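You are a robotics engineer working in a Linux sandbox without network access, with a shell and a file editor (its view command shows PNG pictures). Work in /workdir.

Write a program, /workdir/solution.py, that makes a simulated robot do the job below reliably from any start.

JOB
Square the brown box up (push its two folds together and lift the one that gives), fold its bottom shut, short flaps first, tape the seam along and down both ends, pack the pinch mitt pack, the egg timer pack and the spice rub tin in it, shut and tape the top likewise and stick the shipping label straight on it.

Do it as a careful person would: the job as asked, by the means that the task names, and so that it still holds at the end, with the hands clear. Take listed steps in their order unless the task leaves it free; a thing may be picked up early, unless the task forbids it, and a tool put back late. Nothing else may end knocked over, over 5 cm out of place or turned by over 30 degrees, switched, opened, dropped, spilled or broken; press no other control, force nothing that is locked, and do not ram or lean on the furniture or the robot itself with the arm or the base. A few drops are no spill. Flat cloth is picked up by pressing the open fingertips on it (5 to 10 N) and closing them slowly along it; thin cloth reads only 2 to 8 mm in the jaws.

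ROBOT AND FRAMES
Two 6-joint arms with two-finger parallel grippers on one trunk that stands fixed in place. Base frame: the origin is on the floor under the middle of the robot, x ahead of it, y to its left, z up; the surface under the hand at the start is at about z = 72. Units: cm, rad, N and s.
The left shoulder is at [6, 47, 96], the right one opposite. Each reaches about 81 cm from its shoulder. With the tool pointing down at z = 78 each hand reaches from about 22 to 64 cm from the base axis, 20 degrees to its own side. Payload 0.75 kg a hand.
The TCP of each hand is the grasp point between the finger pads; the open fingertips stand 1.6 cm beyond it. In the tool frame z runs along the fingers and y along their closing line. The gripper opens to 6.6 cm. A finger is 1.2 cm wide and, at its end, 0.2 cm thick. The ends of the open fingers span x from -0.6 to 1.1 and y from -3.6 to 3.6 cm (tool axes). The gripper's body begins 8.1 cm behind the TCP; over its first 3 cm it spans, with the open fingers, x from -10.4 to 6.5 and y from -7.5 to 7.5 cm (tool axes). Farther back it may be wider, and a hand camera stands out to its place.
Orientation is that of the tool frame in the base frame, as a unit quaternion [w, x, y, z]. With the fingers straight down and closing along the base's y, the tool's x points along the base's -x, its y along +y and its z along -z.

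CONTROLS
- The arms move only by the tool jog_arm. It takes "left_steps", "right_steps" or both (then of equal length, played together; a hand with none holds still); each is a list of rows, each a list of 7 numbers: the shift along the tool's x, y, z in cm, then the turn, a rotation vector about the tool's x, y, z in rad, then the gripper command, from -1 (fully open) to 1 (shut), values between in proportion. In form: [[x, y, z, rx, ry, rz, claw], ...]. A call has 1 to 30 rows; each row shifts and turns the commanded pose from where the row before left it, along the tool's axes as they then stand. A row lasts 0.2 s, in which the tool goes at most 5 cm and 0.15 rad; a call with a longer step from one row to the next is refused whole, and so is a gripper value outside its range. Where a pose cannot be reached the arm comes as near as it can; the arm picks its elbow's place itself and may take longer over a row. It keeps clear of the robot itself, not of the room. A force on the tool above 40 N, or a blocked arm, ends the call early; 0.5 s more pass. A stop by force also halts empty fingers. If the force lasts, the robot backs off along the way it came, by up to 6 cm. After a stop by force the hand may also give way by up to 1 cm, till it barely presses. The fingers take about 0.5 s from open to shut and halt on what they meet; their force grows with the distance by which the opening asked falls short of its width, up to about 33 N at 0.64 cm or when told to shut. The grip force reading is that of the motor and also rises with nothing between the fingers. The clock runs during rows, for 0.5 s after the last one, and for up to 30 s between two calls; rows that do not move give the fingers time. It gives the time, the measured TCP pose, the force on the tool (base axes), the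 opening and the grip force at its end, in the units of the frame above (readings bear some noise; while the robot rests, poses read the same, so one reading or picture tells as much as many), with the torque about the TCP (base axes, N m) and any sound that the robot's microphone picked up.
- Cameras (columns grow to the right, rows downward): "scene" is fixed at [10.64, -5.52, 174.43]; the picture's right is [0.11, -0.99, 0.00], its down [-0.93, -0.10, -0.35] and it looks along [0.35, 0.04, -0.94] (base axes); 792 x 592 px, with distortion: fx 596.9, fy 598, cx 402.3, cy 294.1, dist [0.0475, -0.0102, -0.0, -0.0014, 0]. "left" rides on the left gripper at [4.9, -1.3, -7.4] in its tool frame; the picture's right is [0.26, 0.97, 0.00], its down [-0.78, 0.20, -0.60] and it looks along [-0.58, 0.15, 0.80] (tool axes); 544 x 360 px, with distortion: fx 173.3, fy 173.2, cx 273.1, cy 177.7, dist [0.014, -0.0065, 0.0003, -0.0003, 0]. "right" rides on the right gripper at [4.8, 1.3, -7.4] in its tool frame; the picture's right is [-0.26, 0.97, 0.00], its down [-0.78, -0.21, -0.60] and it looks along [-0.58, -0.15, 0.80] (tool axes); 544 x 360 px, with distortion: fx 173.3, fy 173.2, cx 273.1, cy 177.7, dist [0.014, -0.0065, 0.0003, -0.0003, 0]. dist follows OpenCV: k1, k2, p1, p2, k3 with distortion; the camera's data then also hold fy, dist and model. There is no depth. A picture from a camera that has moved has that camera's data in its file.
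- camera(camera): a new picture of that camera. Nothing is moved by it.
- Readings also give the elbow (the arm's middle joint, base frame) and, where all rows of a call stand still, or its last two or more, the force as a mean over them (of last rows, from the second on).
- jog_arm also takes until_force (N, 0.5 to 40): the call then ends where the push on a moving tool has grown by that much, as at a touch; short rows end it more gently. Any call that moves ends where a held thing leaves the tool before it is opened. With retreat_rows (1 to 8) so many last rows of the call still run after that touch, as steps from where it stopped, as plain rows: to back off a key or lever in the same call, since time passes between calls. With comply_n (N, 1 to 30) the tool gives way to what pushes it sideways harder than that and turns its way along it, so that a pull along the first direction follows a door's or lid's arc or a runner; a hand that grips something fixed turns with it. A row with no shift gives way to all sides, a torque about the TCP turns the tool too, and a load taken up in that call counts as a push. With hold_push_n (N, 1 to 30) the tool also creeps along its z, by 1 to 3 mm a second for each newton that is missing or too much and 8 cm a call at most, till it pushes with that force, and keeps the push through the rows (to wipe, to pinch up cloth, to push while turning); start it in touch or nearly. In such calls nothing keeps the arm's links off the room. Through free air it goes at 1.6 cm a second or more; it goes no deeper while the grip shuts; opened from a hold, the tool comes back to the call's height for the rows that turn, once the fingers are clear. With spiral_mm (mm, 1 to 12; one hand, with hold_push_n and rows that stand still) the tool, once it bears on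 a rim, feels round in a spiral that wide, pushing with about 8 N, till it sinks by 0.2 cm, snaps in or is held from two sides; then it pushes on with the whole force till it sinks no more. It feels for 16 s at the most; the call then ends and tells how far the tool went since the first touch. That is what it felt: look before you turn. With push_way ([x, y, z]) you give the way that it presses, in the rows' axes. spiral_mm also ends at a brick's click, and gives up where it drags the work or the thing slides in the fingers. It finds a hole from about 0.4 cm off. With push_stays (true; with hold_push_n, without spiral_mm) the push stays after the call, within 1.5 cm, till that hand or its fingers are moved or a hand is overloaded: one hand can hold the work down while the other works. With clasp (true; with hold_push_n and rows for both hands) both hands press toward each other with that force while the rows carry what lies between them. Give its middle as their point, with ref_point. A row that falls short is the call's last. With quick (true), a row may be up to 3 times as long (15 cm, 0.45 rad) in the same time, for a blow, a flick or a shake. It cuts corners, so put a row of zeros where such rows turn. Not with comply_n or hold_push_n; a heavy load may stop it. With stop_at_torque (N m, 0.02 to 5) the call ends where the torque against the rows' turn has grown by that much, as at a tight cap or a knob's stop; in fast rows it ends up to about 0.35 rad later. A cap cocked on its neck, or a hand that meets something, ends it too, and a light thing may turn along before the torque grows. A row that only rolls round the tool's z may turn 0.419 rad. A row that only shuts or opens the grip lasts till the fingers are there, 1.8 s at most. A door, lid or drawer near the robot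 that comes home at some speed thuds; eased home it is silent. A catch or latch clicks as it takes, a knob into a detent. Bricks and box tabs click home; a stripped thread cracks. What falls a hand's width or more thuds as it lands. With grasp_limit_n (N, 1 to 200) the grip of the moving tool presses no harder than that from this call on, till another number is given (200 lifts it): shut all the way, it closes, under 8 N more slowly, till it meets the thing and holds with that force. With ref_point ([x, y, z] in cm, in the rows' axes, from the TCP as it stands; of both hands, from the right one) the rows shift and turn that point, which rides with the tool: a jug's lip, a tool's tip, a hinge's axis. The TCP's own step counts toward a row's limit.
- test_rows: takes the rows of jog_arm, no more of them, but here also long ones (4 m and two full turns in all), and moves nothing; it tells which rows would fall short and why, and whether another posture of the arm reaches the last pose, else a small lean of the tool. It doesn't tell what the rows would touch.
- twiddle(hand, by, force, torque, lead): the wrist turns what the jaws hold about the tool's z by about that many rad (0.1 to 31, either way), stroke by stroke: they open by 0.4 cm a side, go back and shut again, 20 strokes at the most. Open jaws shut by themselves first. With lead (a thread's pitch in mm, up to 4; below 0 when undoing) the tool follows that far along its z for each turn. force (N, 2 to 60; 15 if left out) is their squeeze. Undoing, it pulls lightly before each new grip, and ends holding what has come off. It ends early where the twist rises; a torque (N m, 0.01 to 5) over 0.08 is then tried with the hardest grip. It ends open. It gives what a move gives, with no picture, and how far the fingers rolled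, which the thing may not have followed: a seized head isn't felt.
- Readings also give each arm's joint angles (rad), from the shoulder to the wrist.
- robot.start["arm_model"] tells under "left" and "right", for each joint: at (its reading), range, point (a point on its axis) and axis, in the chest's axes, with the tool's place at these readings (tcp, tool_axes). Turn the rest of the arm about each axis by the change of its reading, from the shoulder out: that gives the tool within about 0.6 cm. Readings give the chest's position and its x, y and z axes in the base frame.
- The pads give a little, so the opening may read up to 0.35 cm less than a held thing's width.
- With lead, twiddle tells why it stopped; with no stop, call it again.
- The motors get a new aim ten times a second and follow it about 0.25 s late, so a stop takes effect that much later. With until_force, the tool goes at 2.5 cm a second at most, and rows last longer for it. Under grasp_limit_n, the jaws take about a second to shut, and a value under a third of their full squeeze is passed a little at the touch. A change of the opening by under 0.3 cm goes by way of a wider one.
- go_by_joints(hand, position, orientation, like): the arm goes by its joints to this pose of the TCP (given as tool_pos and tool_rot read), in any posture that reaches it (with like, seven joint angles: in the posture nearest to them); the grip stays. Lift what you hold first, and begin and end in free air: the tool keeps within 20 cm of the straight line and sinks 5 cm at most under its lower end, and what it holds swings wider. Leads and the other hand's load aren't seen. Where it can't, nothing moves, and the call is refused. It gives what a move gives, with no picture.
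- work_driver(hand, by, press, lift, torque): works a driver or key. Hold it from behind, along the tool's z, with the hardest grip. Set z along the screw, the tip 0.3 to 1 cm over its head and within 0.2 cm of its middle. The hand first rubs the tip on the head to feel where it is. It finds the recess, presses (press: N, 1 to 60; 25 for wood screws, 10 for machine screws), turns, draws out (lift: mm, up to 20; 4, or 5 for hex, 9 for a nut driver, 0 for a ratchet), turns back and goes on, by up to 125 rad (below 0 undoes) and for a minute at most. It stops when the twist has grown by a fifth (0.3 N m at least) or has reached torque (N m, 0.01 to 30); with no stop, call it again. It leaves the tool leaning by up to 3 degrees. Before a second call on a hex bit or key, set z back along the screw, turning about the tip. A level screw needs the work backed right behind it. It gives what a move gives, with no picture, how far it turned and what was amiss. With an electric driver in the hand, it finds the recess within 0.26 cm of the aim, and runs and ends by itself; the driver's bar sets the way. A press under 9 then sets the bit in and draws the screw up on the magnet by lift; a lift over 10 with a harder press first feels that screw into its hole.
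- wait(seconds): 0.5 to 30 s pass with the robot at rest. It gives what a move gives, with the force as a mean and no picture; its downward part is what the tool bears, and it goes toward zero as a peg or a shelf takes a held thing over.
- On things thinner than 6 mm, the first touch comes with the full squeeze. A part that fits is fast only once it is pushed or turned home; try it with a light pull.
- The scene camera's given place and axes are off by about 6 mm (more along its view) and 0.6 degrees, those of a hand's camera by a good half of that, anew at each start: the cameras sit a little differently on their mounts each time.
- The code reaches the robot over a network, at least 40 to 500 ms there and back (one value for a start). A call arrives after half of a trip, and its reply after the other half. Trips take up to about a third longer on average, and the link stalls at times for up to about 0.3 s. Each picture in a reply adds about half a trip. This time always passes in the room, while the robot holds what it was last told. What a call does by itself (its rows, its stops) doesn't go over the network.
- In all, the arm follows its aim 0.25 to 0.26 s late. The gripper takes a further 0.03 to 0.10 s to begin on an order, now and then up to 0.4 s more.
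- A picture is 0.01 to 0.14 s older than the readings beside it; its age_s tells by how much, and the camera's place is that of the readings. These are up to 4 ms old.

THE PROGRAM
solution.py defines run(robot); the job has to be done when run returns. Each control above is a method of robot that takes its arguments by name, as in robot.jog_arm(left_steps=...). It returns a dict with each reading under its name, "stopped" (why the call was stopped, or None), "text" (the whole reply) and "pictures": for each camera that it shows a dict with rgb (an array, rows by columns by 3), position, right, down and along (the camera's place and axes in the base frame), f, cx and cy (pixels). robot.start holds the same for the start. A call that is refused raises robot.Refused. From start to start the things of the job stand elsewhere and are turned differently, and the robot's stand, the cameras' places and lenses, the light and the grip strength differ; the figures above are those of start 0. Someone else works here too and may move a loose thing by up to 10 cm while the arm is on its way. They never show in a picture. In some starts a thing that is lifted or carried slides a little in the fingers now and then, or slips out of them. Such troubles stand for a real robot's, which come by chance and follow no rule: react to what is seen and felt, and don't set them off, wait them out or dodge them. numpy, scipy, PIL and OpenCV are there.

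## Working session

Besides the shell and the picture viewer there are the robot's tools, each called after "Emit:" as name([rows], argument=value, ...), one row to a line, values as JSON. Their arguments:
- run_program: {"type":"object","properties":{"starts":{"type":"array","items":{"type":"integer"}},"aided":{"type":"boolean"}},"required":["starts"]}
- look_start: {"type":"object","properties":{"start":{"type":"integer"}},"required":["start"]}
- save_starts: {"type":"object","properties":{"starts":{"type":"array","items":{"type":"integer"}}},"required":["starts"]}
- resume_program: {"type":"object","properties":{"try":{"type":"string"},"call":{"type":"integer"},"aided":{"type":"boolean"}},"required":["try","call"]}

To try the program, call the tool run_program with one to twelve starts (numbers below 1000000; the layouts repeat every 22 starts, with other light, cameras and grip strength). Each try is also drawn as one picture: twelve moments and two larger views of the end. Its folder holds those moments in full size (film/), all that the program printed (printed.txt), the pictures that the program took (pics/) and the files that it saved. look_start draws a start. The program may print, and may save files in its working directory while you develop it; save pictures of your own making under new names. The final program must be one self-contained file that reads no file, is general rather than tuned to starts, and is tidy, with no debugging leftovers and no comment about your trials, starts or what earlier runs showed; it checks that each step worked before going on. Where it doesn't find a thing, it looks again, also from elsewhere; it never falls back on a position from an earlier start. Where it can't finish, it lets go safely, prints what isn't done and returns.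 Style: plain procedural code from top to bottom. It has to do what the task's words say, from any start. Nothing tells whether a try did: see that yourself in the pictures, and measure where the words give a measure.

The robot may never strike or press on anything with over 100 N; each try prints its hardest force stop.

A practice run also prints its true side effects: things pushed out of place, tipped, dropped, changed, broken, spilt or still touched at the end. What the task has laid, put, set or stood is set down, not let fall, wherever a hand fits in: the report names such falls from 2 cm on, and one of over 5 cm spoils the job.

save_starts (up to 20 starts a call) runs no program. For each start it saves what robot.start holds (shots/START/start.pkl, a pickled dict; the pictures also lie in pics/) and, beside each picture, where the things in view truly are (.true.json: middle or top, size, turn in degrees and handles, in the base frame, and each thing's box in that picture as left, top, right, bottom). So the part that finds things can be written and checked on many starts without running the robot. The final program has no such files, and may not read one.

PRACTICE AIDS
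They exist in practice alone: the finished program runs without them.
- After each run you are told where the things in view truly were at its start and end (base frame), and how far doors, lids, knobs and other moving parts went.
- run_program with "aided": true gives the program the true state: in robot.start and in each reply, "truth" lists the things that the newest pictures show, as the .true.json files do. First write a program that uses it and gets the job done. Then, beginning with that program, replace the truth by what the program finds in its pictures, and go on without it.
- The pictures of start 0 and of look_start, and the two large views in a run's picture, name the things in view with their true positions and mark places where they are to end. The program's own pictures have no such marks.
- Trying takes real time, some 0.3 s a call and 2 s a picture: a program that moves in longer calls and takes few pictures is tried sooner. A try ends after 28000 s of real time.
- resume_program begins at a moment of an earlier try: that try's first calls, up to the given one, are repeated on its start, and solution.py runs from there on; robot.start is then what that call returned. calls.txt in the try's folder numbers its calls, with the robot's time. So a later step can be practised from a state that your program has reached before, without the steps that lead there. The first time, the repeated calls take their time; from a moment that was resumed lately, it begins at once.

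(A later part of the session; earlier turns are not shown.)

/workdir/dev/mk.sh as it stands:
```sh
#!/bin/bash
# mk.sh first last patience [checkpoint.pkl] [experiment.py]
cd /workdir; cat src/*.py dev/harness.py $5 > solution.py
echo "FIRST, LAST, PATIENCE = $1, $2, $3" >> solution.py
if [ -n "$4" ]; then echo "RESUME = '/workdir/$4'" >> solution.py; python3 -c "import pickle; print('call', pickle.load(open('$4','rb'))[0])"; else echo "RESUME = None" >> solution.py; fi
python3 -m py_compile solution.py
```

```bash
cd /workdir && dev/mk.sh 0 3 3 && cat src/55_box.py
```

```text
# ---------------------------------------------------------------- turning the box and creasing its flaps

RIMS = {'upside down': 18.3, 'upright': 10.5}  # how high the hinges of the upper flaps are
CROSSWISE = V(0, 0, -np.pi / 2)


def footprint(place, near=LONG, far=LONG, half=WIDE):
    """Points round the foot of the box, and a little way up its walls."""
    R, at = standing(place)
    ring = edge_points(ring_edges(rectangle(-near, far, -half, half)), 2)[0]
    ring = np.vstack([ring, rectangle(-near, far, -half, half)]) @ R.T + at
    return np.vstack([ring + UP * z for z in (0.4, 6)])


def best_place(wanted, xs, ys, headings, ease_at, margin=2.0):
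    """The place nearest to a wanted one where the box stands free and the arms work with ease, or else the best."""
    places = [V(x, y, np.radians(heading)) for x in xs for y in ys for heading in headings]
    around, best = room(['table', 'box']), (0, None)
    for place in sorted(places, key=lambda place: np.linalg.norm((place - wanted) * V(1, 1, 25))):
        free = clearance(footprint(place), around) / margin
        if free > best[0] + 0.03:
            best = max(best, (min(free, ease_at(place)), place), key=lambda entry: entry[0])
        if best[0] > 0.8:
            break
    if best[1] is None:
        raise Trouble('there is no room for the box')
    note('   place', round(best[0], 2), best[1][:2], np.degrees(best[1][2]).round())
    return best[1]


def wall_grasp(hand, style, point, heading, swing, out):
    """An open hand with one fingertip so far out from a point and the other, which keeps the wall square, a little more."""
    lean, offset, side = style
    along = rz(heading)[:, 0]
    outward = along * SIDE[hand]
    radial = UP * cosd(swing + offset) + np.cross(UP, along) * sind(swing + offset)
    spread = np.cross(radial, along)
    R = turn(np.cross(spread, outward), 3) @ frame(-outward * cosd(lean) - radial * sind(lean), side * SIDE[hand] * spread)
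    return at_tip(point + outward * out, R, -3.4 * side * SIDE[hand])


def clasp_plan(hand, stops):
    """The arguments of choose for one hand's way through stops, the arguments of wall_grasp."""
    styles = [(lean, offset, side) for lean in (40, 48, 32, 24) for offset in (0, -12, 12) for side in (1, -1)]
    return hand, lambda style: [wall_grasp(hand, style, *stop) for stop in stops], styles, ['box'], 6.6


def clasp_along(stops, legs):
    """Clasps the box by its long walls with both open hands and takes it through stops.

    Each leg tells up to which stop a move goes, and at what pace.
    """
    ways, first = {}, 2
    for hand in HANDS:
        plan = clasp_plan(hand, stops)
        style, q = choose(*plan)
        travel(hand, q, 6.6)
        ways[hand] = plan[1](style)
    check_box_unmoved()
    move(**both(lambda hand: ways[hand][1]), step=1.5)
    settle(*HANDS)
    for last, step in legs:
        move(**both(lambda hand: ways[hand][first:last + 1]), step=step, twist=0.1)
        th('clasp %d' % last)
        first = last + 1


def turning_stops(place, goal, start, end, near, low=0.0):
    """The stops that clasp the box, let it swing near end up as it rises, and set it down at goal.

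    start and end tell how far it reaches below its middle before and after; the fingertips are so much
    nearer and lower than the middle, so that it hangs straight under them.
    """
    def stop(angle, lift, out):
        at = place + (goal - place) * angle / 90 + CROSSWISE
        middle, _, across = box_axes(at)
        height = (start - low) * cosd(angle) + (end + near) * sind(angle)
        point = middle - across * np.interp(angle, (0, 90), (near, low)) + UP * (height + lift)
        return point, at[2], angle - 45, WIDE + 0.4 + out

    top = np.hypot(start - low, end + near) - end - near + 1.5
    stops = [stop(0, 0, 4.5), stop(0, 0, 2), stop(0, 0, -1.3)] + [stop(angle, 1.5, -1.3) for angle in range(10, 61, 10)]
    return stops + [stop(75, top + 0.3, -1.3), stop(90, top, -1.3), stop(90, -0.2, -1.3), stop(90, -0.2, 2.5)]


def shove_box(goal):
    """Slides the box to a place between both hands."""
    def stop(place, out):
        return box_axes(place)[0] + UP * (RIMS[S['stance']] - 3.5), place[2] - np.pi / 2, 0, WIDE + 0.4 + out

    stops = [stop(S['box'], out) for out in (4.5, 2, -1.5)] + [stop(goal, -1.5), stop(goal, 2.5)]
    clasp_along(stops, ((2, 0.6), (3, 0.8), (4, 0.6)))


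def tip_up(place, goal):
    """Pinches the upper near flap of the lying box, tips the box up over its far edge, and stands it at goal."""
    ends = [np.r_[(box_axes(at)[0] + box_axes(at)[2] * far)[:2], at[2]] for at, far in ((place, HIGH + FLAP), (goal, -WIDE))]

    def pinch(style, angle, share=1, lift=0):
        pitch, swing, side = style
        R, edge = standing(ends[0] + (ends[1] - ends[0]) * share, lift)
        point = edge + R @ turn((1, 0, 0), -angle) @ V(0, 2 - 2 * (HIGH + FLAP), 2 * WIDE - 0.2)
        return at_tip(point, R @ turn((1, 0, 0), -max(angle, pitch)) @ frame(V(-sind(swing), cosd(swing), 0), UP * side))

    def way(style):
        stops = ((0, 0, 0), (8, 0, 0), (16, 0, 0), (24, 0.05, 1), (32, 0.25, 2.5), (42, 0.55, 2.5), (52, 0.85, 2.5), (60, 1, 2),
                 (64,), (72,), (81,), (90,))
        tools = [pinch(style, *stop) for stop in stops]
        return [shifted(tools[0], -tools[0][1][:, 2] * 5), *tools, shifted(tools[-1], -tools[-1][1][:, 2] * 6)]

    styles = [(pitch, swing, side) for pitch in (15, 22, 30) for swing in (30, 15, 38, 0) for side in (1, -1)]
    styles += [(30, 50, 1), (30, -15, -1)]
    style, q = choose('right', way, styles, ['box'], 4.0)
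    tools = way(style)
    park('left')
    travel('right', q, 4.0)
    check_box_unmoved()
    settle('right')
    move(right=tools[1], step=1)
    set_grip('right', 1.7)
    move(right=tools[2:4], step=1)
    set_grip('right', 0)
    th('pinched')
    check_grip('right', 'flap', 0.1, 1.5)
    move(right=tools[4:9], step=1.2, twist=0.08)
    th('tip 60')
    move(right=tools[9:-1], step=0.8, twist=0.08)
    th('tip 90')
    set_grip('right', 4.0)
    move(right=tools[-1], step=1.5)


def turn_box(goal, stance, action):
    """Turns the box a quarter over into a stance, unless an earlier go has done so."""
    before, after = (S['box'], S['stance']), (box_numbers(goal), stance)
    if S['goes'] and find_box(before, after):
        return
    action(S['box'][:3], goal)
    if find_box(after, before):
        raise Trouble('the box did not turn over')


def stand_upside_down():
    turn_box(short_flap_place(RIMS['upside down']), 'upside down', tip_up)


def quarter_turn(stance, x, *measures):
    """Turns the box over its far edge between both hands, and stands it about so far ahead."""
    def ease_at(goal):
        stops = turning_stops(S['box'][:3], goal, *measures)
        return 0.3 + min(best_option(*clasp_plan(hand, stops))[0] for hand in HANDS)

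    def swing(place, goal):
        clasp_along(turning_stops(place, goal, *measures), ((2, 0.6), (5, 1), (8, 1), (10, 1), (11, 0.6), (12, 0.6)))

    turn_box(best_place(V(x, max(S['box'][1], -15), 0), (x, x - 1.5), range(-20, -10), (0, 6), ease_at), stance, swing)


def stand_on_end():
    quarter_turn('on its end', 40, HIGH + FLAP + 0.1, LONG, 8, 1.35)


def stand_upright():
    quarter_turn('upright', 37, LONG, HIGH + 0.4, 3.5)


def slide_box(goal):
    """Pinches a long flap with the right hand and slides the box to a place, keeping it off what stands around."""
    start, rim, around = S['box'][:3], RIMS[S['stance']], room(['table', 'box'])

    def route(aside):
        stops = [start, start + aside, goal + aside, goal]
        return [a + (b - a) * k / 8 for a, b in zip(stops, stops[1:]) for k in range(1, 9) if (b - a).any()]

    def free(aside):
        return min(2, *[clearance(footprint(at), around) for at in route(aside)[2:-2]]) - 0.05 * np.linalg.norm(aside)

    places = route(max((V(x, y, 0) for x in (0, 2) for y in (0, -1.5, -3, -4.5, -6, 2)), key=free))

    def pinch(at, side, height=0.0):
        middle, _, across = box_axes(at)
        return middle - across * 8.2 + UP * (rim + FLAP - 1.6 + height), frame(-UP, side * across)

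    def way(side):
        return [pinch(start, side, 5), pinch(start, side)] + [pinch(at, side) for at in places] + [pinch(goal, side, 5)]

    side, q = choose('right', way, (1, -1), ['box'], 5.0)
    travel('right', q, 5.0)
    check_box_unmoved()
    settle('right')
    move(right=way(side)[1], step=1.2)
    set_grip('right', 0)
    check_grip('right', 'flap', 0.1, 1.5)
    move(right=way(side)[2:-1], step=1.0, twist=0.08)
    show('slid', ['right'])
    set_grip('right', 4.0)
    move(right=way(side)[-1], step=1.5)


def bring_box(goal, within=1.2, degrees=3):
    """Slides the box, as often as it takes, to a place."""
    for _ in range(3):
        off = S['box'][:3] - goal
        if np.hypot(*off[:2]) < within and abs(off[2]) < np.radians(degrees):
            return
        (slide_box if S['box'][6:].max() < np.radians(15) else shove_box)(goal)
        find_box((np.r_[goal, S['box'][3:]], S['stance']), (S['box'], S['stance']))


def flap_push(place, rim, short, hand, style, angle, off=0.0):
    """The tool pose with the fingertips on a flap that is folded by this angle, or so far off it."""
    (middle, along, across), (roll, aside) = box_axes(place), style
    outward = (along if short else -across) * SIDE[hand]
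    flap, face = UP * cosd(angle) - outward * sind(angle), outward * cosd(angle) + UP * sind(angle)
    if short:
        hinge, radius = outward * np.interp(angle, (90, 155), (12, 11.5)) + UP * (rim - 0.6), 4.2
    else:
        hinge, radius = outward * 8 + UP * (rim - 0.2), np.interp(angle, (0, 12, 45, 90), (7.2, 6.5, 5.5, 5.8))
    R = frame(leaning(-outward, np.interp(angle, (0, 150), (50, 15)) if short else 45), np.cross(outward, UP))
    return at_tip(middle + hinge + np.cross(UP, outward) * aside + flap * radius + face * (0.75 + off), R @ rz(np.radians(roll)))


FOLDS = {True: (0, 15, 30, 45, 60, 90, 120, 155), False: (0, 6, 12, 18, 24, 30, 37, 45, 55, 65, 77, 91)}


def fold_plan(place, rim, short, hand):
    """The arguments of choose for one hand's part in folding the short or the long flaps.

    On a short flap the hand is rolled and set aside, so that its body goes down between the standing long flaps.
    """
    def way(style):
        pushes = [flap_push(place, rim, short, hand, style, *stop) for stop in [(0, 3), (0, 2)] + [(a,) for a in FOLDS[short]]]
        return [shifted(pushes[0], UP * 4)] + pushes[1:]

    if short:
        return hand, way, ((145, -1.2), (-145, 1.2), (30, 0.5), (-30, -0.5)), ['box'], 1.0
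    return hand, way, ((0, 0), (180, 0)), ['box'], 3.0


def fold_ease(place, rim, short):
    return min(best_option(*fold_plan(place, rim, short, hand))[0] for hand in HANDS)


def short_flap_place(rim):
    wanted = V(38, np.clip(S['box'][1], -15, -10), np.radians(-88))
    return best_place(wanted, (35, 36.5, 38), range(-21, -7), (-88, -82, -76, -70), lambda place: fold_ease(place, rim, True))


def fold(short):
    """Folds the short or the long pair of flaps, one with each hand, and holds them till the creases have set.

    The short flaps are bent well past shut, so that they stay down; the long ones come back to half shut.
    On these the fingertips slide toward the hinges as they push, which presses the box on the table.
    """
    place, rim, angles, styles = S['box'][:3], RIMS[S['stance']], FOLDS[short], {}

    def pushing(hand, *stop):
        return flap_push(place, rim, short, hand, styles[hand], *stop)

    for hand in HANDS:
        plan = fold_plan(place, rim, short, hand)
        styles[hand], q = choose(*plan)
        travel(hand, q, plan[-1])
    check_box_unmoved()
    move(**both(lambda hand: pushing(hand, 0, 2)), step=1.5)
    settle(*HANDS)
    for last, angle in zip(angles[:1] + angles, angles):
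        move(**both(lambda hand: [pushing(hand, a) for a in np.linspace(last, angle, 4)[1:]]), step=0.6)
        bear_up(*HANDS, reach=0 if short else np.interp(angle, (37, 55, 75), (3.3, 1.0, 0)))
    th('folded')
    relax(*HANDS)
    if short and max(pose(hand)[0][2] - aim(hand)[0][2] for hand in HANDS) > 2:
        raise Trouble('a short flap does not go down')
    S['robot'].wait(seconds=30)
    back = (135, 115, 95, 75) if short else (75, 55, 40)
    move(**both(lambda hand: [pushing(hand, a) for a in back] + [pushing(hand, back[-1], 11 if short else 5)]), step=1.5)


def fold_short_flaps():
    rim = RIMS[S['stance']]
    if S['goes']:
        find_box((S['box'], S['stance']))
    if fold_ease(S['box'], rim, True) < 0.25 or abs(S['box'][0] - 37) > 4.5:
        bring_box(short_flap_place(rim), 1.5, 5)
    fold(True)
    if find_box(*[(np.r_[S['box'][:4], np.radians([*short, 0, 0])], S['stance']) for short in ((90, 90), (0, 90), (90, 0))]):
        raise Trouble('a short flap still stands')


def fold_long_flaps():
    if S['goes']:
        find_box((S['box'], S['stance']))
        if S['box'][6:].max() < np.radians(15):
            fold_short_flaps()
    bring_box(taping_place(RIMS[S['stance']]), 1.2 + S['goes'], 3 + 2 * S['goes'])
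    fold(False)
    find_box(*[(np.r_[S['box'][:4], np.radians([90, 90, *long])], S['stance']) for long in ((50, 50), (10, 50), (50, 10), (10, 10))])
    if S['box'][6:].min() < np.radians(35):
        raise Trouble('a long flap does not stay half shut')
```

Emit:
run_program(starts=[338,350,308], aided=true)

```text
start 338: the program ran to its end; ended at 393 s after 185 calls; force stops 0; side effects: none; picture: runs/109_start338/film.png
truly, at the start (base frame, cm): brown box middle [43.7, -8.9, 72.2], turned -87.0 degrees; pinch mitt pack middle [44.3, 13.6, 74.4], turned 19.0 degrees; brown box inside top [39.2, -9.1, 80.3], turned -87.0 degrees; egg timer pack middle [40.7, 21.9, 74.2], turned 23.0 degrees; spice rub tin middle [37.2, 30.3, 74.4], turned 23.0 degrees; shipping label middle [67.0, 22.5, 79.5], turned -112.0 degrees; prize tray middle [40.7, 21.9, 72.4], turned 23.0 degrees; brown box front bottom flap middle [34.6, -9.4, 72.2], turned to 0.0 degrees (shut 90.0, open 0.0); brown box left bottom flap middle [34.7, -5.3, 72.8], turned to 0.0 degrees (shut 90.0, open 0.0); brown box back bottom flap middle [35.4, -25.3, 73.1], turned to 0.0 degrees (shut 90.0, open 0.0); brown box left wall middle [43.5, -4.9, 72.8], turned to 2.0 degrees (shut 90.0, open 0.0); brown box back wall middle [44.5, -24.9, 73.1], turned to 178.0 degrees (shut 90.0, open 0.0); brown box right bottom flap middle [36.0, -29.3, 72.5], turned to -0.0 degrees (shut 90.0, open 0.0); brown box left top flap middle [52.2, -4.4, 72.8], turned to 0.0 degrees (shut 90.0, open 0.0); brown box right wall middle [44.8, -28.9, 72.5], turned to 2.0 degrees (shut 90.0, open 0.0); brown box front top flap middle [52.8, -8.4, 72.2], turned to 0.0 degrees (shut 90.0, open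 0.0)
truly, at the end (base frame, cm): brown box middle [30.1, -12.9, 85.1], turned -87.0 degrees; pinch mitt pack middle [44.3, 13.6, 74.4], turned 19.0 degrees; brown box inside top [38.3, -12.5, 89.6], turned -87.0 degrees; egg timer pack middle [40.7, 21.9, 74.2], turned 23.0 degrees; spice rub tin middle [37.2, 30.3, 74.4], turned 23.0 degrees; shipping label middle [67.0, 22.5, 79.5], turned -112.0 degrees; brown box right bottom flap middle [38.9, -24.6, 93.9], turned to -0.0 degrees (shut 90.0, open 0.0); brown box right wall middle [38.9, -24.6, 85.1], turned to 90.7 degrees (shut 90.0, open 0.0); brown box front bottom flap middle [30.2, -12.9, 94.3], turned to 0.9 degrees (shut 90.0, open 0.0); brown box back bottom flap middle [46.4, -11.9, 94.3], turned to 1.4 degrees (shut 90.0, open 0.0); brown box right top flap middle [38.9, -24.6, 76.4], turned to 0.1 degrees (shut 90.0, open 0.0); brown box back wall middle [46.5, -11.9, 85.1], turned to 89.3 degrees (shut 90.0, open 0.0); brown box front top flap middle [30.2, -12.9, 76.0], turned to 1.5 degrees (shut 90.0, open 0.0); red tape gun middle [42.8, -46.3, 74.9], turned -18.0 degrees; prize tray middle [40.7, 21.9, 72.4], turned 23.0 degrees; brown box left bottom flap middle [37.7, -0.2, 93.9], turned to 0.0 degrees (shut 90.0, open 0.0)
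truly, parts that move: brown box front bottom flap turns from 90 (shut) to 0 (open) degrees: 0 at the start, 0 to 1 on the way, 0.9 at the end; brown box left bottom flap turns from 90 (shut) to 0 (open) degrees: 0 at the start, 0 to 0 on the way, 0 at the end; brown box back bottom flap turns from 90 (shut) to 0 (open) degrees: 0 at the start, -8.9 to 1.6 on the way, 1.4 at the end; brown box left wall turns from 90 (shut) to 0 (open) degrees: 2 at the start, 2 to 135 on the way, 90.7 at the end; brown box back wall turns from 90 (shut) to 0 (open) degrees: 178 at the start, 45 to 178 on the way, 89.3 at the end; brown box right bottom flap turns from 90 (shut) to 0 (open) degrees: -0 at the start, -0 to -0 on the way, -0 at the end; brown box left top flap turns from 90 (shut) to 0 (open) degrees: 0 at the start, 0 to 0 on the way, 0 at the end; brown box right wall turns from 90 (shut) to 0 (open) degrees: 2 at the start, 2 to 135 on the way, 90.7 at the end
Trouble: the box did not open
The box is packed, taped and labelled.

start 350: the program ran to its end; ended at 867 s after 355 calls; force stops 0; side effects: parcel tray was pushed out of place; picture: runs/109_start350/film.png
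truly, at the start (base frame, cm): brown box middle [28.3, -30.8, 72.2], turned -68.0 degrees; pinch mitt pack middle [36.7, 0.6, 74.4], turned 11.0 degrees; brown box inside top [24.1, -32.5, 80.3], turned -68.0 degrees; egg timer pack middle [34.5, 9.3, 74.2], turned 14.0 degrees; spice rub tin middle [32.2, 18.2, 74.4], turned 14.0 degrees; shipping label middle [53.8, 2.1, 79.5], turned -79.0 degrees; prize tray middle [34.5, 9.3, 72.4], turned 14.0 degrees; brown box back top flap middle [42.7, -42.3, 73.1], turned to 0.0 degrees (shut 90.0, open 0.0); brown box front top flap middle [36.8, -27.5, 72.2], turned to 0.0 degrees (shut 90.0, open 0.0); brown box back wall middle [34.2, -45.7, 73.1], turned to 178.0 degrees (shut 90.0, open 0.0); brown box left top flap middle [34.9, -23.9, 72.8], turned to 0.0 degrees (shut 90.0, open 0.0); brown box left wall middle [26.8, -27.1, 72.8], turned to 2.0 degrees (shut 90.0, open 0.0); label feeder middle [56.3, 2.6, 75.7], turned -79.0 degrees; brown box back bottom flap middle [25.7, -49.1, 73.1], turned to 0.0 degrees (shut 90.0, open 0.0); brown box front bottom flap middle [19.8, -34.2, 72.2], turned to 0.0 degrees (shut 90.0, open 0.0); brown box left bottom flap middle [18.7, -30.3, 72.8], turned to 0.0 degrees (shut 90.0, open 0.0)
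truly, at the end (base frame, cm): brown box middle [26.3, -20.8, 85.1], turned -81.0 degrees; pinch mitt pack middle [36.1, 6.1, 74.4], turned 3.0 degrees; brown box inside top [34.4, -19.6, 89.6], turned -81.0 degrees; egg timer pack middle [35.2, 14.9, 74.2], turned 7.0 degrees; spice rub tin middle [34.1, 24.0, 74.4], turned 7.0 degrees; shipping label middle [53.8, 2.1, 79.5], turned -79.0 degrees; brown box right bottom flap middle [36.2, -31.5, 93.9], turned to -0.0 degrees (shut 90.0, open 0.0); brown box front bottom flap middle [26.4, -20.8, 94.3], turned to 0.7 degrees (shut 90.0, open 0.0); brown box right wall middle [36.2, -31.5, 85.1], turned to 91.0 degrees (shut 90.0, open 0.0); brown box back bottom flap middle [42.4, -18.1, 94.3], turned to 1.0 degrees (shut 90.0, open 0.0); brown box back wall middle [42.4, -18.1, 85.1], turned to 89.0 degrees (shut 90.0, open 0.0); brown box right top flap middle [36.2, -31.5, 76.4], turned to -0.1 degrees (shut 90.0, open 0.0); brown box left bottom flap middle [32.6, -7.4, 93.9], turned to 0.2 degrees (shut 90.0, open 0.0); brown box front top flap middle [26.4, -20.8, 76.0], turned to 1.5 degrees (shut 90.0, open 0.0); brown box left wall middle [32.6, -7.4, 85.1], turned to 91.0 degrees (shut 90.0, open 0.0); brown box back top flap middle [42.4, -18.1, 76.0], turned to 0.5 degrees (shut 90.0, open 0.0)
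truly, parts that move: brown box back top flap turns from 90 (shut) to 0 (open) degrees: 0 at the start, 0 to 0.5 on the way, 0.5 at the end; brown box front top flap turns from 90 (shut) to 0 (open) degrees: 0 at the start, 0 to 3.2 on the way, 1.5 at the end; brown box back wall turns from 90 (shut) to 0 (open) degrees: 178 at the start, 45 to 178 on the way, 89 at the end; brown box left top flap turns from 90 (shut) to 0 (open) degrees: 0 at the start, 0 to 0.3 on the way, 0.2 at the end; brown box left wall turns from 90 (shut) to 0 (open) degrees: 2 at the start, 2 to 135 on the way, 91 at the end; brown box back bottom flap turns from 90 (shut) to 0 (open) degrees: 0 at the start, -3.8 to 1 on the way, 1 at the end; brown box front bottom flap turns from 90 (shut) to 0 (open) degrees: 0 at the start, 0 to 0.8 on the way, 0.7 at the end; brown box left bottom flap turns from 90 (shut) to 0 (open) degrees: 0 at the start, 0 to 0.4 on the way, 0.2 at the end
Trouble: the box did not open
Trouble: the box does not stay square
Trouble: the box has been moved
The box is packed, taped and labelled.

start 308: the program ran to its end; ended at 330 s after 145 calls; force stops 0; side effects: none; picture: runs/109_start308/film.png
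truly, at the start (base frame, cm): pinch mitt pack middle [43.0, 27.9, 74.4], turned 145.0 degrees; brown box inside top [37.9, -9.4, 80.3], turned -104.0 degrees; egg timer pack middle [38.3, 20.2, 74.2], turned 148.0 degrees; spice rub tin middle [33.5, 12.4, 74.4], turned 148.0 degrees; shipping label middle [68.7, 14.6, 79.5], turned -86.0 degrees; brown box left wall middle [43.2, -6.7, 72.8], turned to 2.0 degrees (shut 90.0, open 0.0); brown box front bottom flap middle [33.3, -8.3, 72.2], turned to -0.0 degrees (shut 90.0, open 0.0); brown box left bottom flap middle [34.7, -4.5, 72.8], turned to 0.0 degrees (shut 90.0, open 0.0); brown box back wall middle [38.2, -26.0, 73.1], turned to 178.0 degrees (shut 90.0, open 0.0); brown box left top flap middle [51.7, -8.9, 72.8], turned to 0.0 degrees (shut 90.0, open 0.0); brown box front top flap middle [51.0, -12.8, 72.2], turned to 0.0 degrees (shut 90.0, open 0.0); brown box back bottom flap middle [29.3, -23.7, 73.1], turned to 0.0 degrees (shut 90.0, open 0.0); brown box back top flap middle [47.0, -28.3, 73.1], turned to 0.0 degrees (shut 90.0, open 0.0); prize tray middle [38.3, 20.2, 72.4], turned 148.0 degrees; red tape gun middle [41.9, -45.5, 74.9], turned -17.0 degrees; box leaflet middle [78.8, -19.0, 85.3], turned -79.0 degrees
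truly, at the end (base frame, cm): brown box middle [30.1, -13.6, 85.1], turned -88.0 degrees; pinch mitt pack middle [43.0, 28.1, 74.4], turned 145.0 degrees; brown box inside top [38.3, -13.3, 89.6], turned -88.0 degrees; egg timer pack middle [38.4, 20.4, 74.2], turned 149.0 degrees; spice rub tin middle [33.6, 12.5, 74.4], turned 149.0 degrees; shipping label middle [68.7, 14.6, 79.5], turned -86.0 degrees; brown box right bottom flap middle [38.7, -25.3, 93.9], turned to -0.0 degrees (shut 90.0, open 0.0); brown box right wall middle [38.7, -25.3, 85.1], turned to 91.0 degrees (shut 90.0, open 0.0); brown box front bottom flap middle [30.2, -13.6, 94.3], turned to 1.2 degrees (shut 90.0, open 0.0); brown box back bottom flap middle [46.5, -12.8, 94.3], turned to -0.1 degrees (shut 90.0, open 0.0); brown box right top flap middle [38.7, -25.3, 76.4], turned to -0.0 degrees (shut 90.0, open 0.0); brown box back wall middle [46.5, -12.8, 85.1], turned to 89.0 degrees (shut 90.0, open 0.0); red tape gun middle [41.9, -45.5, 74.9], turned -17.0 degrees; brown box front top flap middle [30.2, -13.6, 76.0], turned to 1.2 degrees (shut 90.0, open 0.0); brown box left bottom flap middle [37.9, -1.0, 93.9], turned to 0.0 degrees (shut 90.0, open 0.0); prize tray middle [38.4, 20.4, 72.4], turned 149.0 degrees
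truly, parts that move: brown box left wall turns from 90 (shut) to 0 (open) degrees: 2 at the start, 2 to 135 on the way, 91 at the end; brown box front bottom flap turns from 90 (shut) to 0 (open) degrees: -0 at the start, -0 to 3.7 on the way, 1.2 at the end; brown box left bottom flap turns from 90 (shut) to 0 (open) degrees: 0 at the start, 0 to 0 on the way, 0 at the end; brown box back wall turns from 90 (shut) to 0 (open) degrees: 178 at the start, 45 to 178 on the way, 89 at the end; brown box left top flap turns from 90 (shut) to 0 (open) degrees: 0 at the start, 0 to 0 on the way, 0 at the end; brown box front top flap turns from 90 (shut) to 0 (open) degrees: 0 at the start, 0 to 5.1 on the way, 1.2 at the end; brown box back bottom flap turns from 90 (shut) to 0 (open) degrees: 0 at the start, -8.8 to 0.7 on the way, -0.1 at the end; brown box back top flap turns from 90 (shut) to 0 (open) degrees: 0 at the start, 0 to 0.1 on the way, 0.1 at the end
The box is packed, taped and labelled.
```

```bash
cd /workdir && cat dev/L; cut -c1-200 runs/109_start350/log.txt | grep -v -E "choose|bend|tight" | head -150
```

```text
#!/bin/bash
# L run start from to : log lines of steps from..to
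awk -v a=$3 -v b=$4 '/^=== /{s=$2} s>=a && s<=b' /workdir/runs/$1_start$2/log.txt | sed -E 's/ (bbf|btf|fbf|ftf|lbf|ltf|rbf|rtf|rw|bw):-?[0-9]+//g; s/ +/ /g; s/\[ /[/g; s/\. /  /g; s/\.\]/]/g; s/ +/ /g' | grep -v CHECKPOINT | cut -c1-${5:-200}
CHECKPOINT 0 0
=== 0 find the flat box go 0 call 0 t0 cpu 0
   saw [3] flat [ 28.77 -29.68 -69.13]  ERR [ 0.47  1.12 -1.13] [66.    0.59] 
   saw [5] flat [ 27.54 -29.77 -66.33]  ERR [-0.76  1.03  1.67] [100.     0.89] 
   views -llllllrrrrrr
   saw [32] flat [ 28.05 -30.63 -68.95]  ERR [-0.25  0.17 -0.95] [] 
CHECKPOINT 1 32
=== 1 find the other things go 0 call 32 t70 cpu 5
   saw [35] leaflet [ 61. -33. -87.]  ERR [-9.1 -0.8  0. ] [0.   0.17] 
   saw [37] gun [ 33.65 -64.08   7.98]  ERR [-0.75  0.52  0.98] [0.95 0.98] 
   saw [40] spice rub tin [31.39 17.89 -0.6 ]  ERR [ -0.81  -0.31 -14.6 ] [0.92 0.87] 
   saw [40] egg timer pack [33.59  9.13 13.94]  ERR [-0.91 -0.17 -0.06] [0.84 1.  ] 
   saw [40] egg timer pack [ 33.45   8.31 -59.76]  ERR [-1.05 -0.99 16.24] [0.32 0.47] 
   saw [40] pinch mitt pack [32.02 -3.29 80.89]  ERR [ -4.68  -3.89 -20.11] [0.14 0.03] 
   saw [40] pinch mitt pack [32.97 -2.83 93.9 ]  ERR [-3.73 -3.43 -7.1 ] [0.17 0.06] 
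   saw [42] pinch mitt pack [33.27  4.11 77.18]  ERR [ -3.43   3.51 -23.82] [0.16 0.2 ] 
   saw [42] pinch mitt pack [35.12  6.89 51.76]  ERR [-1.58  6.29 40.76] [0.1  0.08] 
   saw [43] pinch mitt pack [37.65  2.03 10.52]  ERR [ 0.95  1.43 -0.48] [0.99 1.  ] 
   saw [45] pinch mitt pack [35.99  0.46  9.37]  ERR [-0.71 -0.14 -1.63] [0.84 0.93] 
   saw [45] pinch mitt pack [35.99  0.52  9.3 ]  ERR [-0.71 -0.08 -1.7 ] [0.85 0.58] 
   saw [48] tray [33.62  9.67 13.99]  ERR [-0.88  0.37 -0.01] [0.91 0.13] 
   saw [50] label [54.86  3.88 36.99]  ERR [ 1.06  1.78 25.99] [0.23 0.17] 
   saw [51] label [54.41  2.97 11.14]  ERR [0.61 0.87 0.14] [1.   0.46] 
   saw [53] label [52.76  1.86 10.92]  ERR [-1.04 -0.24 -0.08] [0.99 0.55] 
CHECKPOINT 2 54
=== 2 square the box up go 0 call 54 t115 cpu 8
   saw [60] flat [ 27.97 -30.67 -69.04]  ERR [-0.33  0.13 -1.04] [467.     0.85] 
   berth [ 34.   -22.    -1.57] -90.0 0.44609459433701526 -1.0625110558839028
     unmoved flat box 0.27 0.41 [1.2 1.2 0. ]
   sunk {'right': np.float64(0.4010477921203943)}
   sunk {'right': np.float64(0.5801185066630694)}
dragged [68] r tip [ 41.46 -28.76  72.97] lag [ 0.21 -0.33  0.25] [-0. -0. -1.] F [-10.  -8.  11.] gap 0.0
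   saw [75] flat [ 31.11 -27.33 -62.04]  ERR [-0.29  0.07 -1.04] [499.     0.93] 
   berth [ 34.   -22.    -1.57] -90.0 0.456965000425625 -0.5416728081911281
     unmoved flat box 0.37 0.58 [1.2 0.  0. ]
   sunk {'left': np.float64(0.5046784341417521), 'right': np.float64(0.5539722927182851)}
   sunk {'left': np.float64(0.5408800943789771), 'right': np.float64(0.6149864329961332)}
dragged [86] l tip [ 39.02 -10.29  71.86] lag [-0.67 -0.45  0.48] [-0.  0. -0.] F [-12.  17.   8.] gap 0.0
dragged [86] r tip [ 42.95 -36.24  72.95] lag [ 0.59 -0.09  0.58] [ 0. -1. -0.] F [12.  2. -1.] gap 0.01
   saw [93] flat [ 32.63 -24.01 -81.65]  ERR [-0.17 -0.01 -0.65] [514.     0.96] 
   berth [ 34.   -22.    -1.57] -90.0 0.5184917514145511 -2.032263014104053
     unmoved flat box 0.45 0.58 [0.  3.6 0. ]
   sunk {'left': np.float64(0.5243301308517658), 'right': np.float64(0.3828395928614725)}
   sunk {'left': np.float64(0.5334999426433598), 'right': np.float64(0.5828083650278444)}
dragged [105] l tip [ 35.07 -10.93  72.61] lag [-0.54 -0.92  1.19] [-2. -0. -0.] F [  7. -19.  -1.] gap 0.03
dragged [105] r tip [ 43.1  -40.88  73.01] lag [ 0.72 -0.11  0.56] [-0. -2. -1.] F [11.  1.  0.] gap 0.0
   saw [112] flat [ 34.79 -21.85 -91.53]  ERR [-0.21 -0.05 -0.53] [513.     0.96] 
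   anchor (np.float64(-9.95946035095854), (22, 0, 150, 0), np.float64(86.55592666822976))
     unmoved flat box 0.43 0.61 [1.2 1.2 0. ]
   floor [0.55 0.51] [-5.  1.  5.]
   floor [0.38 0.09] [-5.  1.  5.]
   floor [ 0.05 -0.29] [-7.  1.  6.]
   floor [-0.32 -0.4 ] [-12.   0.  22.]
# rise [133] t301 bbf:0 btf:0 bw:178 fbf:0 ftf:0 lbf:0 ltf:0 lw:2 | ([35.0, -20.0, 72.2], -91.0, 0)
rise [133] l tip [ 33.19 -11.31  73.41] lag [ 0.06 -0.43  0.8 ] [-1. -1.  0.] F [ 3. -6. -5.] gap 0.0
rise [133] r tip [ 34.17 -30.4   86.46] lag [-0.02 14.25 -0.09] [-1. -0.  0.] F [ 0. -0. -9.] gap 4.97
   span 21.05560810272464
TROUBLE 136 Trouble the box did not open [('open_box', 1535), ('square_up', 1483)]
=== 2 square the box up go 1 call 144 t339 cpu 20
   saw [150] box [ 34.82 -19.86 -91.92] [85. -0.  0. -5.  1.] ERR [-0.08  8.04 88.8 ] [0.1  0.23 0.31 0.42 0.84 0.86] bbf:0 btf:0 bw:178 fbf:0 ftf:0 lbf:0 ltf:0 lw:2
   saw [157] flat [ 34.79 -20.02 -91.3 ]  ERR [-0.21 -0.12 -0.3 ] [519.     0.98] 
   anchor (np.float64(-17.1174273823515), (22, 0, 150, 3), np.float64(86.55592666822977))
     unmoved flat box 0.41 0.75 [1.2 1.2 0. ]
   floor [0.34 0.59] [-4.  1.  6.]
   floor [0.08 0.15] [-6.  1.  6.]
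   floor [-0.07 -0.27] [-7.  0.  6.]
   floor [-0.12 -0.41] [-13.   1.  18.]
# rise [177] t421 bbf:0 btf:0 bw:178 fbf:0 ftf:0 lbf:0 ltf:0 lw:2 rbf:0 | ([36.0, -11.7, 76.2], -92.0, 20)
rise [177] l tip [37.42 -9.64 75.85] lag [2.41 0.39 2.8 ] [-2. -1.  1.] F [-6. 19. 16.] gap 0.0
rise [177] r tip [ 34.95 -35.16  86.12] lag [ 0.65  7.69 -0.42] [-3. -0. -3.] F [ -0. -20.  -9.] gap 5.36
   span 29.821618443717078
# upright [184] t436 bbf:0 btf:0 bw:178 fbf:0 ftf:-0 lbf:0 ltf:0 lw:2 | ([35.8, -12.7, 72.2], -94.0, 0)
upright [184] l tip [ 35.47 -10.81  75.18] lag [ 0.49 -0.78  2.13] [-2. -1. -0.] F [-2.  5.  3.] gap 0.0
upright [184] r tip [ 33.92 -34.06  87.87] lag [-0.24  0.06 -0.04] [ 0.  0. -0.] F [ 1. -0.  4.] gap 4.97
# over [196] t461 bbf:0 btf:0 bw:178 fbf:0 ftf:-0 lbf:0 ltf:0 lw:2 | ([35.8, -12.7, 72.2], -94.0, 0)
over [196] l tip [ 28.88  34.35 101.56] lag [-0.13  0.13 -0.3 ] [0. 0. 0.] F [ 4. -2.  0.] gap 0.0
over [196] r tip [ 34.61 -21.7   84.69] lag [0.08 0.05 0.15] [ 0. -0. -0.] F [-8. -6.  2.] gap 4.97
   saw [204] box [ 35.7  -12.86 -95.31] [85. -0. -0. -1.  1.] ERR [ 0.5   7.84 88.98] [0.25 0.22 0.22 0.46 0.87 0.81] bbf:0 btf:0 bw:178 fbf:0 ftf:-0 lbf:0 ltf:0 lw:2
TROUBLE 204 Trouble the box does not stay square [('open_box', 1538)]
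=== 2 square the box up go 2 call 211 t511 cpu 27
   saw [217] box [ 35.86 -12.48 -95.13] [85. -1.  0.  0. -1.] ERR False [0.15 0.19 0.25 0.46 0.84 0.79] bbf:0 btf:0 bw:178 fbf:0 ftf:-0 lbf:0 ltf:0 lw:2
   saw [224] flat [ 35.44 -12.87 -95.02]  ERR [-0.36 -0.17 -1.02] [529.   1.] 
   berth [ 34.   -22.    -1.57] -90.0 0.4736069129978143 -0.3116084764092021
     unmoved flat box 0.47 0.53 [1.2 1.2 0. ]
   sunk {'left': np.float64(0.6043997740851523), 'right': np.float64(0.5573897996032855)}
   sunk {'left': np.float64(0.6563700970123421), 'right': np.float64(0.6375818324556093)}
dragged [235] l tip [26.25 -7.89 72.56] lag [1.16 0.15 0.79] [-0. -0.  1.] F [-4. 15. 13.] gap 0.01
dragged [235] r tip [ 43.36 -32.14  72.99] lag [0.45 0.59 0.58] [ 0. -1.  0.] F [9. 6. 0.] gap 0.02
   saw [242] flat [ 35.36 -17.61 -91.3 ]  ERR [-0.14 -0.11 -0.3 ] [504.     0.97] 
   berth [ 34.   -22.    -1.57] -90.0 0.5119516830272642 -0.3038170523748239
     unmoved flat box 0.53 0.43 [ 0.   0.  -0.1]
   sunk {'left': np.float64(0.4993826284042342), 'right': np.float64(0.5015007028615912)}
   sunk {'left': np.float64(0.5430252077018025), 'right': np.float64(0.6120485587100291)}
dragged [252] l tip [ 30.06 -12.88  72.68] lag [1.51 0.24 1.01] [-1. -1.  1.] F [-4. 18. 11.] gap 0.0
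dragged [252] r tip [ 43.2  -36.14  72.99] lag [0.51 0.66 0.54] [ 0. -1.  0.] F [ 9.  6. -0.] gap 0.01
   saw [259] flat [ 34.38 -22.16 -89.18]  ERR [-0.12 -0.06 -0.18] [515.     0.98] 
   anchor (np.float64(-10.025921570390011), (44, 40, 270, -3), np.float64(91.85819123602671))
     unmoved flat box 0.4 0.65 [1.2 1.2 0. ]
   floor [0.37 0.58] [-3.  1.  6.]
   floor [0.01 0.21] [-3.  0.  5.]
   floor [-0.13 -0.22] [-6.  1.  5.]
   floor [-0.32 -0.42] [-8. -1. 17.]
# rise [279] t677 bbf:0 btf:0 bw:107 fbf:0 ftf:0 lbf:0 ltf:0 lw:73 rbf:-0 rtf:-0 | ([33.6, -23.0, 72.4], -84.0, 1)
rise [279] l tip [ 29.9  -10.8   72.18] lag [ 1.32  1.22 -0.9 ] [1. 0. 2.] F [-1.  7. -6.] gap 0.01
rise [279] r tip [ 35.05 -37.4   87.46] lag [0.27 7.56 0.91] [-1. -3. -1.] F [-2. -8.  7.] gap 5.1
   span 32.45459937236164
# upright [286] t692 bbf:0 btf:0 bw:88 fbf:1 ftf:0 lbf:0 ltf:0 lw:92 rbf:-0 rtf:-0 | ([33.3, -23.5, 72.7], -83.0, 3)
upright [286] l tip [ 29.46 -11.38  72.73] lag [ 0.89  0.66 -0.36] [ 1. -0.  1.] F [ 1.  3. -6.] gap 0.01
upright [286] r tip [ 34.42 -33.35  88.28] lag [0.17 0.62 0.22] [ 1. -0.  0.] F [ 1. -1. 29.] gap 4.88
# over [299] t718 bbf:0 btf:0 bw:45 fbf:1 ftf:0 ltf:0 lw:135 rbf:-0 rtf:-0 rw:135 | ([34.1, -25.4, 72.2], -87.0, 0)
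over [299] l tip [ 28.87  34.3  101.66] lag [-0.15  0.09 -0.2 ] [-0. -0.  0.] F [ 4. -2.  1.] gap 0.01
over [299] r tip [ 33.97 -23.7   83.78] lag [-0.15 -0.6  -0.78] [-1.  1. -1.] F [ -9. -10.  16.] gap 5.01
   saw [307] box [ 34.06 -25.26 -88.23] [-4.  1.  2.  0. -6.] ERR [-0.09 -0.56 -0.81] [0.77 0.58 0.21 0.14 0.17 0.19] bbf:0 btf:0 bw:86 fbf:1 ftf:0 lbf:0 ltf:0 lw:94 rbf:-0 rtf:-0 rw:94
CHECKPOINT 3 307
=== 3 stand the box upside down go 0 call 307 t747 cpu 40
   place 0.86 [ 35. -20.] -82.0
     unmoved box 0.46 0.82 [1.2 1.2 0. ]
TROUBLE 313 Trouble the box has been moved [('stand_upside_down', 1684), ('turn_box', 1678), ('tip_up', 1657), ('check_box_unmoved', 1146), ('check_unmoved', 1045)]
=== 3 stand the box upside down go 1 call 319 t780 cpu 41
   place 0.86 [ 35. -20.] -82.0
   saw [325] box [ 34.   -25.26 -88.37] [-4.  2.  1.  1. -8.] ERR [-0.15 -0.56 -0.95] [0.7  0.25] bbf:0 btf:0 bw:86 fbf:1 lbf:0 ltf:0 lw:94 rbf:-0 rtf:-0 rw:94
     unmoved box 0.36 0.82 [1.2 1.2 0. ]
# pinched [336] t817 bbf:-4 btf:0 bw:88 fbf:1 ftf:3 lbf:0 ltf:0 lw:92 rbf:-0 rtf:-0 rw:92 | ([34.9, -24.9, 75.8], -89.0, 18)
pinched [336] l tip [ 29.18  34.22 101.86] lag [ 0.16 -0.    0.  ] [0. 0. 0.] F [ 3. -2. -0.] gap 6.62
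pinched [336] r tip [ 28.3  -25.32  94.76] lag [0.02 0.11 0.04] [ 0. -0. -0.] F [-2.  2. -1.] gap 0.33
# tip 60 [338] t822 bbf:-1 btf:0 bw:90 fbf:1 ftf:1 lbf:0 ltf:0 lw:90 rbf:-0 rtf:-0 rw:90 | ([20.6, -21.6, 85.2], -81.0, 60)
tip 60 [338] l tip [ 29.17  34.23 101.87] lag [0.15 0.01 0.01] [0. 0. 0.] F [ 2. -2.  0.] gap 6.62
tip 60 [338] r tip [ 28.68 -20.87 103.46] lag [-0.1   0.01 -0.06] [-0.  0. -0.] F [-4. -8. -7.] gap 0.26
# tip 90 [340] t829 bbf:1 btf:0 bw:89 fbf:1 lbf:0 ltf:0 lw:91 rbf:-0 rtf:-0 rw:91 | ([26.7, -20.8, 85.6], -81.0, 92)
tip 90 [340] l tip [ 29.16  34.24 101.88] lag [0.14 0.02 0.02] [0. 0. 0.] F [ 2. -1. -1.] gap 6.62
tip 90 [340] r tip [ 43.22 -18.84  96.86] lag [0.09 0.01 0.36] [ 0. -1. -0.] F [-11.  -9.  -1.] gap 0.26
   saw [352] box [ 34.34 -19.21 -81.89] [-0.  2.  1.  1.  2.] ERR [-0.06  0.24 -0.38] [0.69 0.27] bbf:1 btf:0 bw:89 fbf:1 ftf:2 lbf:0 ltf:0 lw:91 rbf:-0 rtf:-0 rw:91
CHECKPOINT 4 355
END call 355 t867 cpu 44
```

View /workdir/runs/109_start350/film.png

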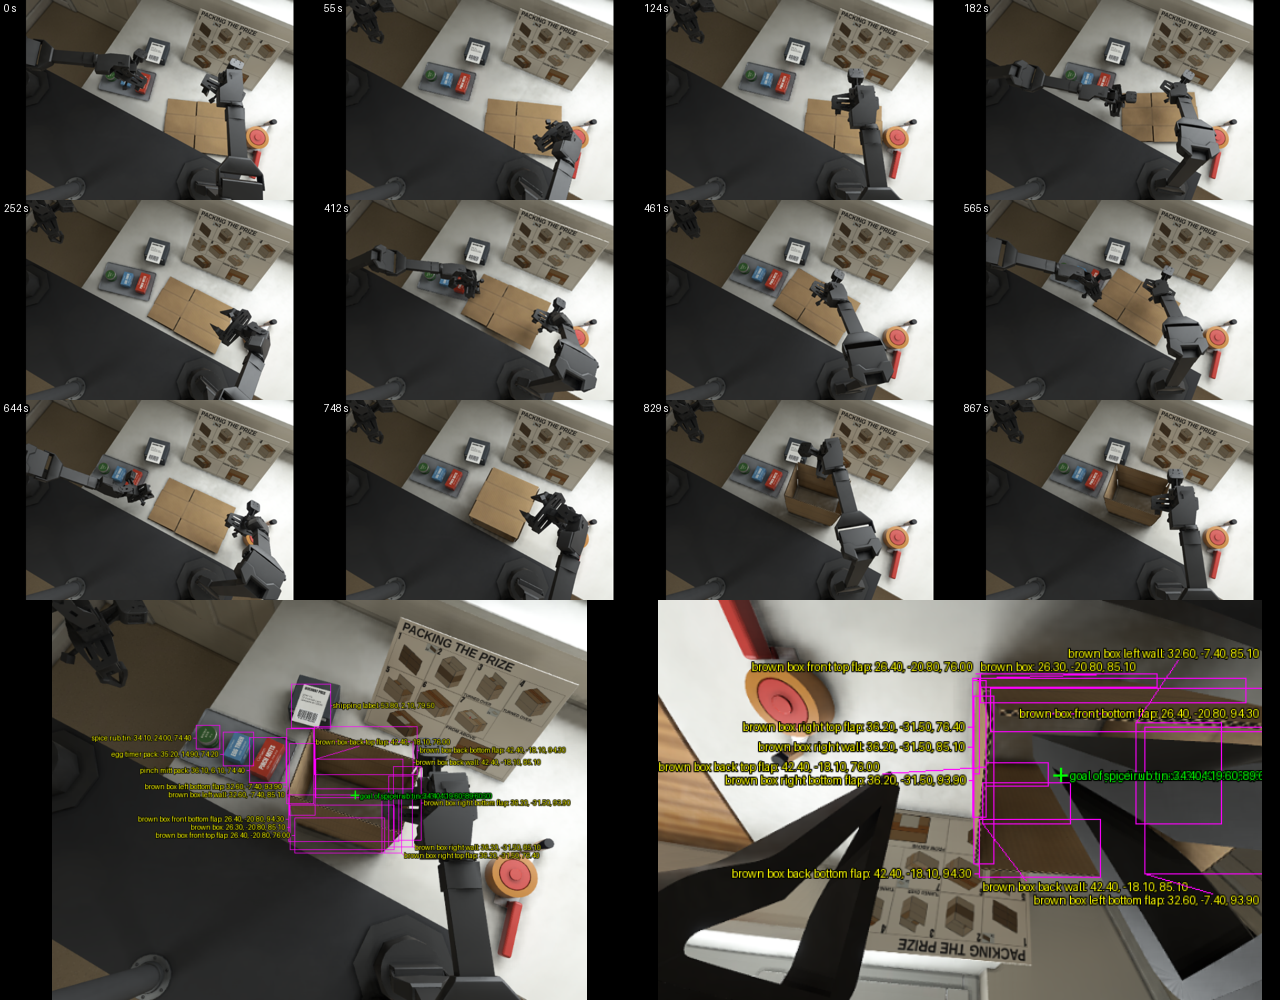

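```bash
cd /workdir && grep -n -A12 "move(\*\*folds(0.9, 1.5, 1.8)" dev/final_100.py; grep -h -E "floor|^rise.* l tip|span" runs/109_start338/log.txt runs/109_start308/log.txt | cut -c1-120; echo; for r in 095 098; do for d in runs/${r}_start*; do echo $d; grep -h -E "floor|^rise.* l tip|span" $d/log.txt 2>/dev/null| cut -c1-70 | tr '\n' ' ' | sed -E 's/ +/ /g'; echo; done; done
```

```text
1432:    move(**folds(0.9, 1.5, 1.8), step=1.5)
1433-    settle(*HANDS)
1434-    depth = V(-0.3, -0.15)
1435-    for _ in range(2):
1436-        move(**folds(0.9, *depth), step=0.4, rest=2)
1437-        floor = V(*[pose(hand)[0][2] - tool[0][2] for hand, tool in folds(0.9, 0, 0).items()])
1438-        depth = np.minimum(depth, floor - 0.4)
1439-    if max(floor) > 0.9 and not angle:
1440-        raise Trouble('a hand has come down on the box')
1441-    low = 0 if angle else floor[1]
1442-    under = -0.4 if angle else 0.9
1443-    move(**folds(0.9, floor[0] + 0.12, low + under), step=0.4, rest=2)
1444-    settle(*HANDS, within=0.1)
   floor [0.14 0.77] [-9. -2. 12.]
   floor [-0.24  0.76] [-13.  -3.  19.]
   floor [-0.58  0.76] [-13.  -3.  19.]
   floor [-0.59  0.75] [-12.  -2.  19.]
rise [90] l tip [40.76 -1.14 72.96] lag [ 0.19 -0.32  0.72] [-0. -0.  0.] F [ 1. -2. -4.] gap 0.0
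   span 21.29495752588331
   floor [0.31 0.75] [-8. -3. 12.]
   floor [-0.15  0.74] [-14.  -5.  19.]
   floor [-0.53  0.74] [-15.  -5.  20.]
   floor [-0.63  0.73] [-14.  -5.  19.]
rise [132] l tip [47.4   3.77 71.91] lag [ 4.22  4.09 -0.42] [ 1. -1.  5.] F [13.  6. -6.] gap 0.0
   span 35.24563759722006
   floor [0.28 0.69] [-6. -2.  5.]
   floor [0.14 0.39] [-6. -2.  6.]
   floor [0.13 0.22] [-2. -1.  5.]
   floor [0.13 0.04] [-5. -1.  5.]
rise [91] l tip [47.88  1.85 72.67] lag [ 3.29  2.85 -0.1 ] [ 0. -1.  4.] F [ 2.  9. -3.] gap 0.0
   span 33.05714159656978

runs/095_start103
 floor [-0.04 -0.01] [-9. -0. 12.] floor [-0.06 -0.04] [-16. -0. 21.] rise [88] l tip [43.26 -2.51 72.13] lag [ 2.66 1.78 -0.06] [ 0. -0. span 34.27616375079963 
runs/095_start117
 floor [0.18 0.35] [-13. -6. 27.] floor [0.19 0.35] [-13. -6. 28.] rise [101] l tip [35.52 5.93 72.35] lag [ 0.62 0.71 -0.09] [ 0. -0. span 35.39509433581623 
runs/095_start119
 floor [-0.3 0.04] [-3. 0. 6.] floor [-0.32 -0.09] [-6. -0. 12.] rise [88] l tip [37.84 -4.02 71.83] lag [ 1.91 1.07 -0.11] [-0. -0. span 33.548144734633 
runs/095_start120
 floor [0.2 0.02] [-5. 0. 6.] floor [ 0.2 -0.24] [-6. -0. 6.] rise [200] l tip [38.86 -3. 72.34] lag [ 2.8 1.86 -0.12] [ 0. -0. span 32.142242483852876 
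runs/095_start123
 floor [-0.37 0.18] [-14. -3. 21.] floor [-0.52 0.16] [-17. -3. 23.] rise [86] l tip [45.57 1.27 71.72] lag [ 1.03 1. -0.11] [0. 0. 1.] span 33.96886897645918 
runs/095_start124
 floor [-0.02 0.02] [-14. -0. 10.] floor [-0.04 -0.01] [-15. -0. 17.] rise [88] l tip [44.16 -4.01 72.13] lag [ 2.45 1.83 -0.07] [ 0. -0. span 34.82191298945049 
runs/095_start125
 floor [-0.09 0.15] [-10. -0. 13.] floor [-0.08 0.14] [-9. -1. 17.] rise [87] l tip [43.29 -2.03 72.05] lag [ 2.69 1.97 -0.12] [ 0. -1. span 35.11372839528662 
runs/095_start127
 floor [-0.06 -0.08] [-11. -1. 8.] floor [-0.07 -0.08] [-14. -2. 13.] rise [88] l tip [36.88 -3.29 72.13] lag [ 0.09 0.27 -0.14] [ 0. 1. - span 32.99581571088747 
runs/095_start128
 floor [-0.28 0.14] [-12. -5. 22.] floor [-0.32 0.13] [-11. -6. 27.] rise [86] l tip [39.52 4.15 71.86] lag [ 2.03 1.37 -0.08] [-0. -1. span 33.15471002356731 
runs/095_start130
 floor [0.15 0.14] [-8. 0. 12.] floor [0.14 0.13] [-11. 0. 15.] rise [130] l tip [ 27.75 -14.95 72.29] lag [-0.52 -0.25 -0.1 ] [ 0. span 33.90321190750356 
runs/095_start131
 floor [-0.28 0.25] [-10. -2. 19.] floor [-0.37 0.25] [-9. -2. 19.] rise [97] l tip [45.11 -3.28 71.77] lag [ 2.63 1.88 -0.12] [ 0. -1. span 34.776931904259484 
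runs/095_start90
 floor [-0.01 0.15] [-8. -2. 12.] floor [-0.02 0.14] [-11. -3. 16.] rise [70] l tip [47.64 0.99 72.1 ] lag [ 2.81 2.42 -0.13] [ 1. -0. span 34.81394674334659 
runs/098_start103
 floor [-0.06 0.06] [-9. -1. 12.] floor [-0.06 0.05] [-9. -1. 17.] span 34.15908149791416 
runs/098_start120
 floor [ 0.23 -0.22] [-7. 0. 6.] floor [ 0.22 -0.36] [-10. -2. 21.] span 32.04993806291806 
runs/098_start128
 floor [-0.26 0.11] [-8. -2. 13.] floor [-0.28 0.1 ] [-10. -3. 20.] span 33.200760556179866 
runs/098_start130
 floor [0.08 0.11] [-16. 1. 27.] floor [0.07 0.11] [-17. 0. 33.] span 35.37537248500773 
runs/098_start22
 floor [-0.35 0.02] [-6. -1. 6.] floor [-0.35 -0.07] [-8. -2. 10.] span 22.328956788886806 floor [-0.31 -0.07] [-8. -2. 11.] floor [-0.35 -0.09] [-10. -5. 28.] span 32.83432340572973 
runs/098_start307
 floor [-0.33 -0.02] [-8. -1. 8.] floor [-0.35 -0.04] [-11. -1. 17.] span 34.13357747598704 
runs/098_start308
 floor [0.18 0.02] [-8. -3. 13.] floor [0.18 0. ] [-10. -5. 21.] span 33.880490641459076 
runs/098_start44
 floor [-0.08 -0.08] [-6. -1. 7.] floor [-0.1 -0.11] [-6. -2. 16.] span 32.88344516453331 
```

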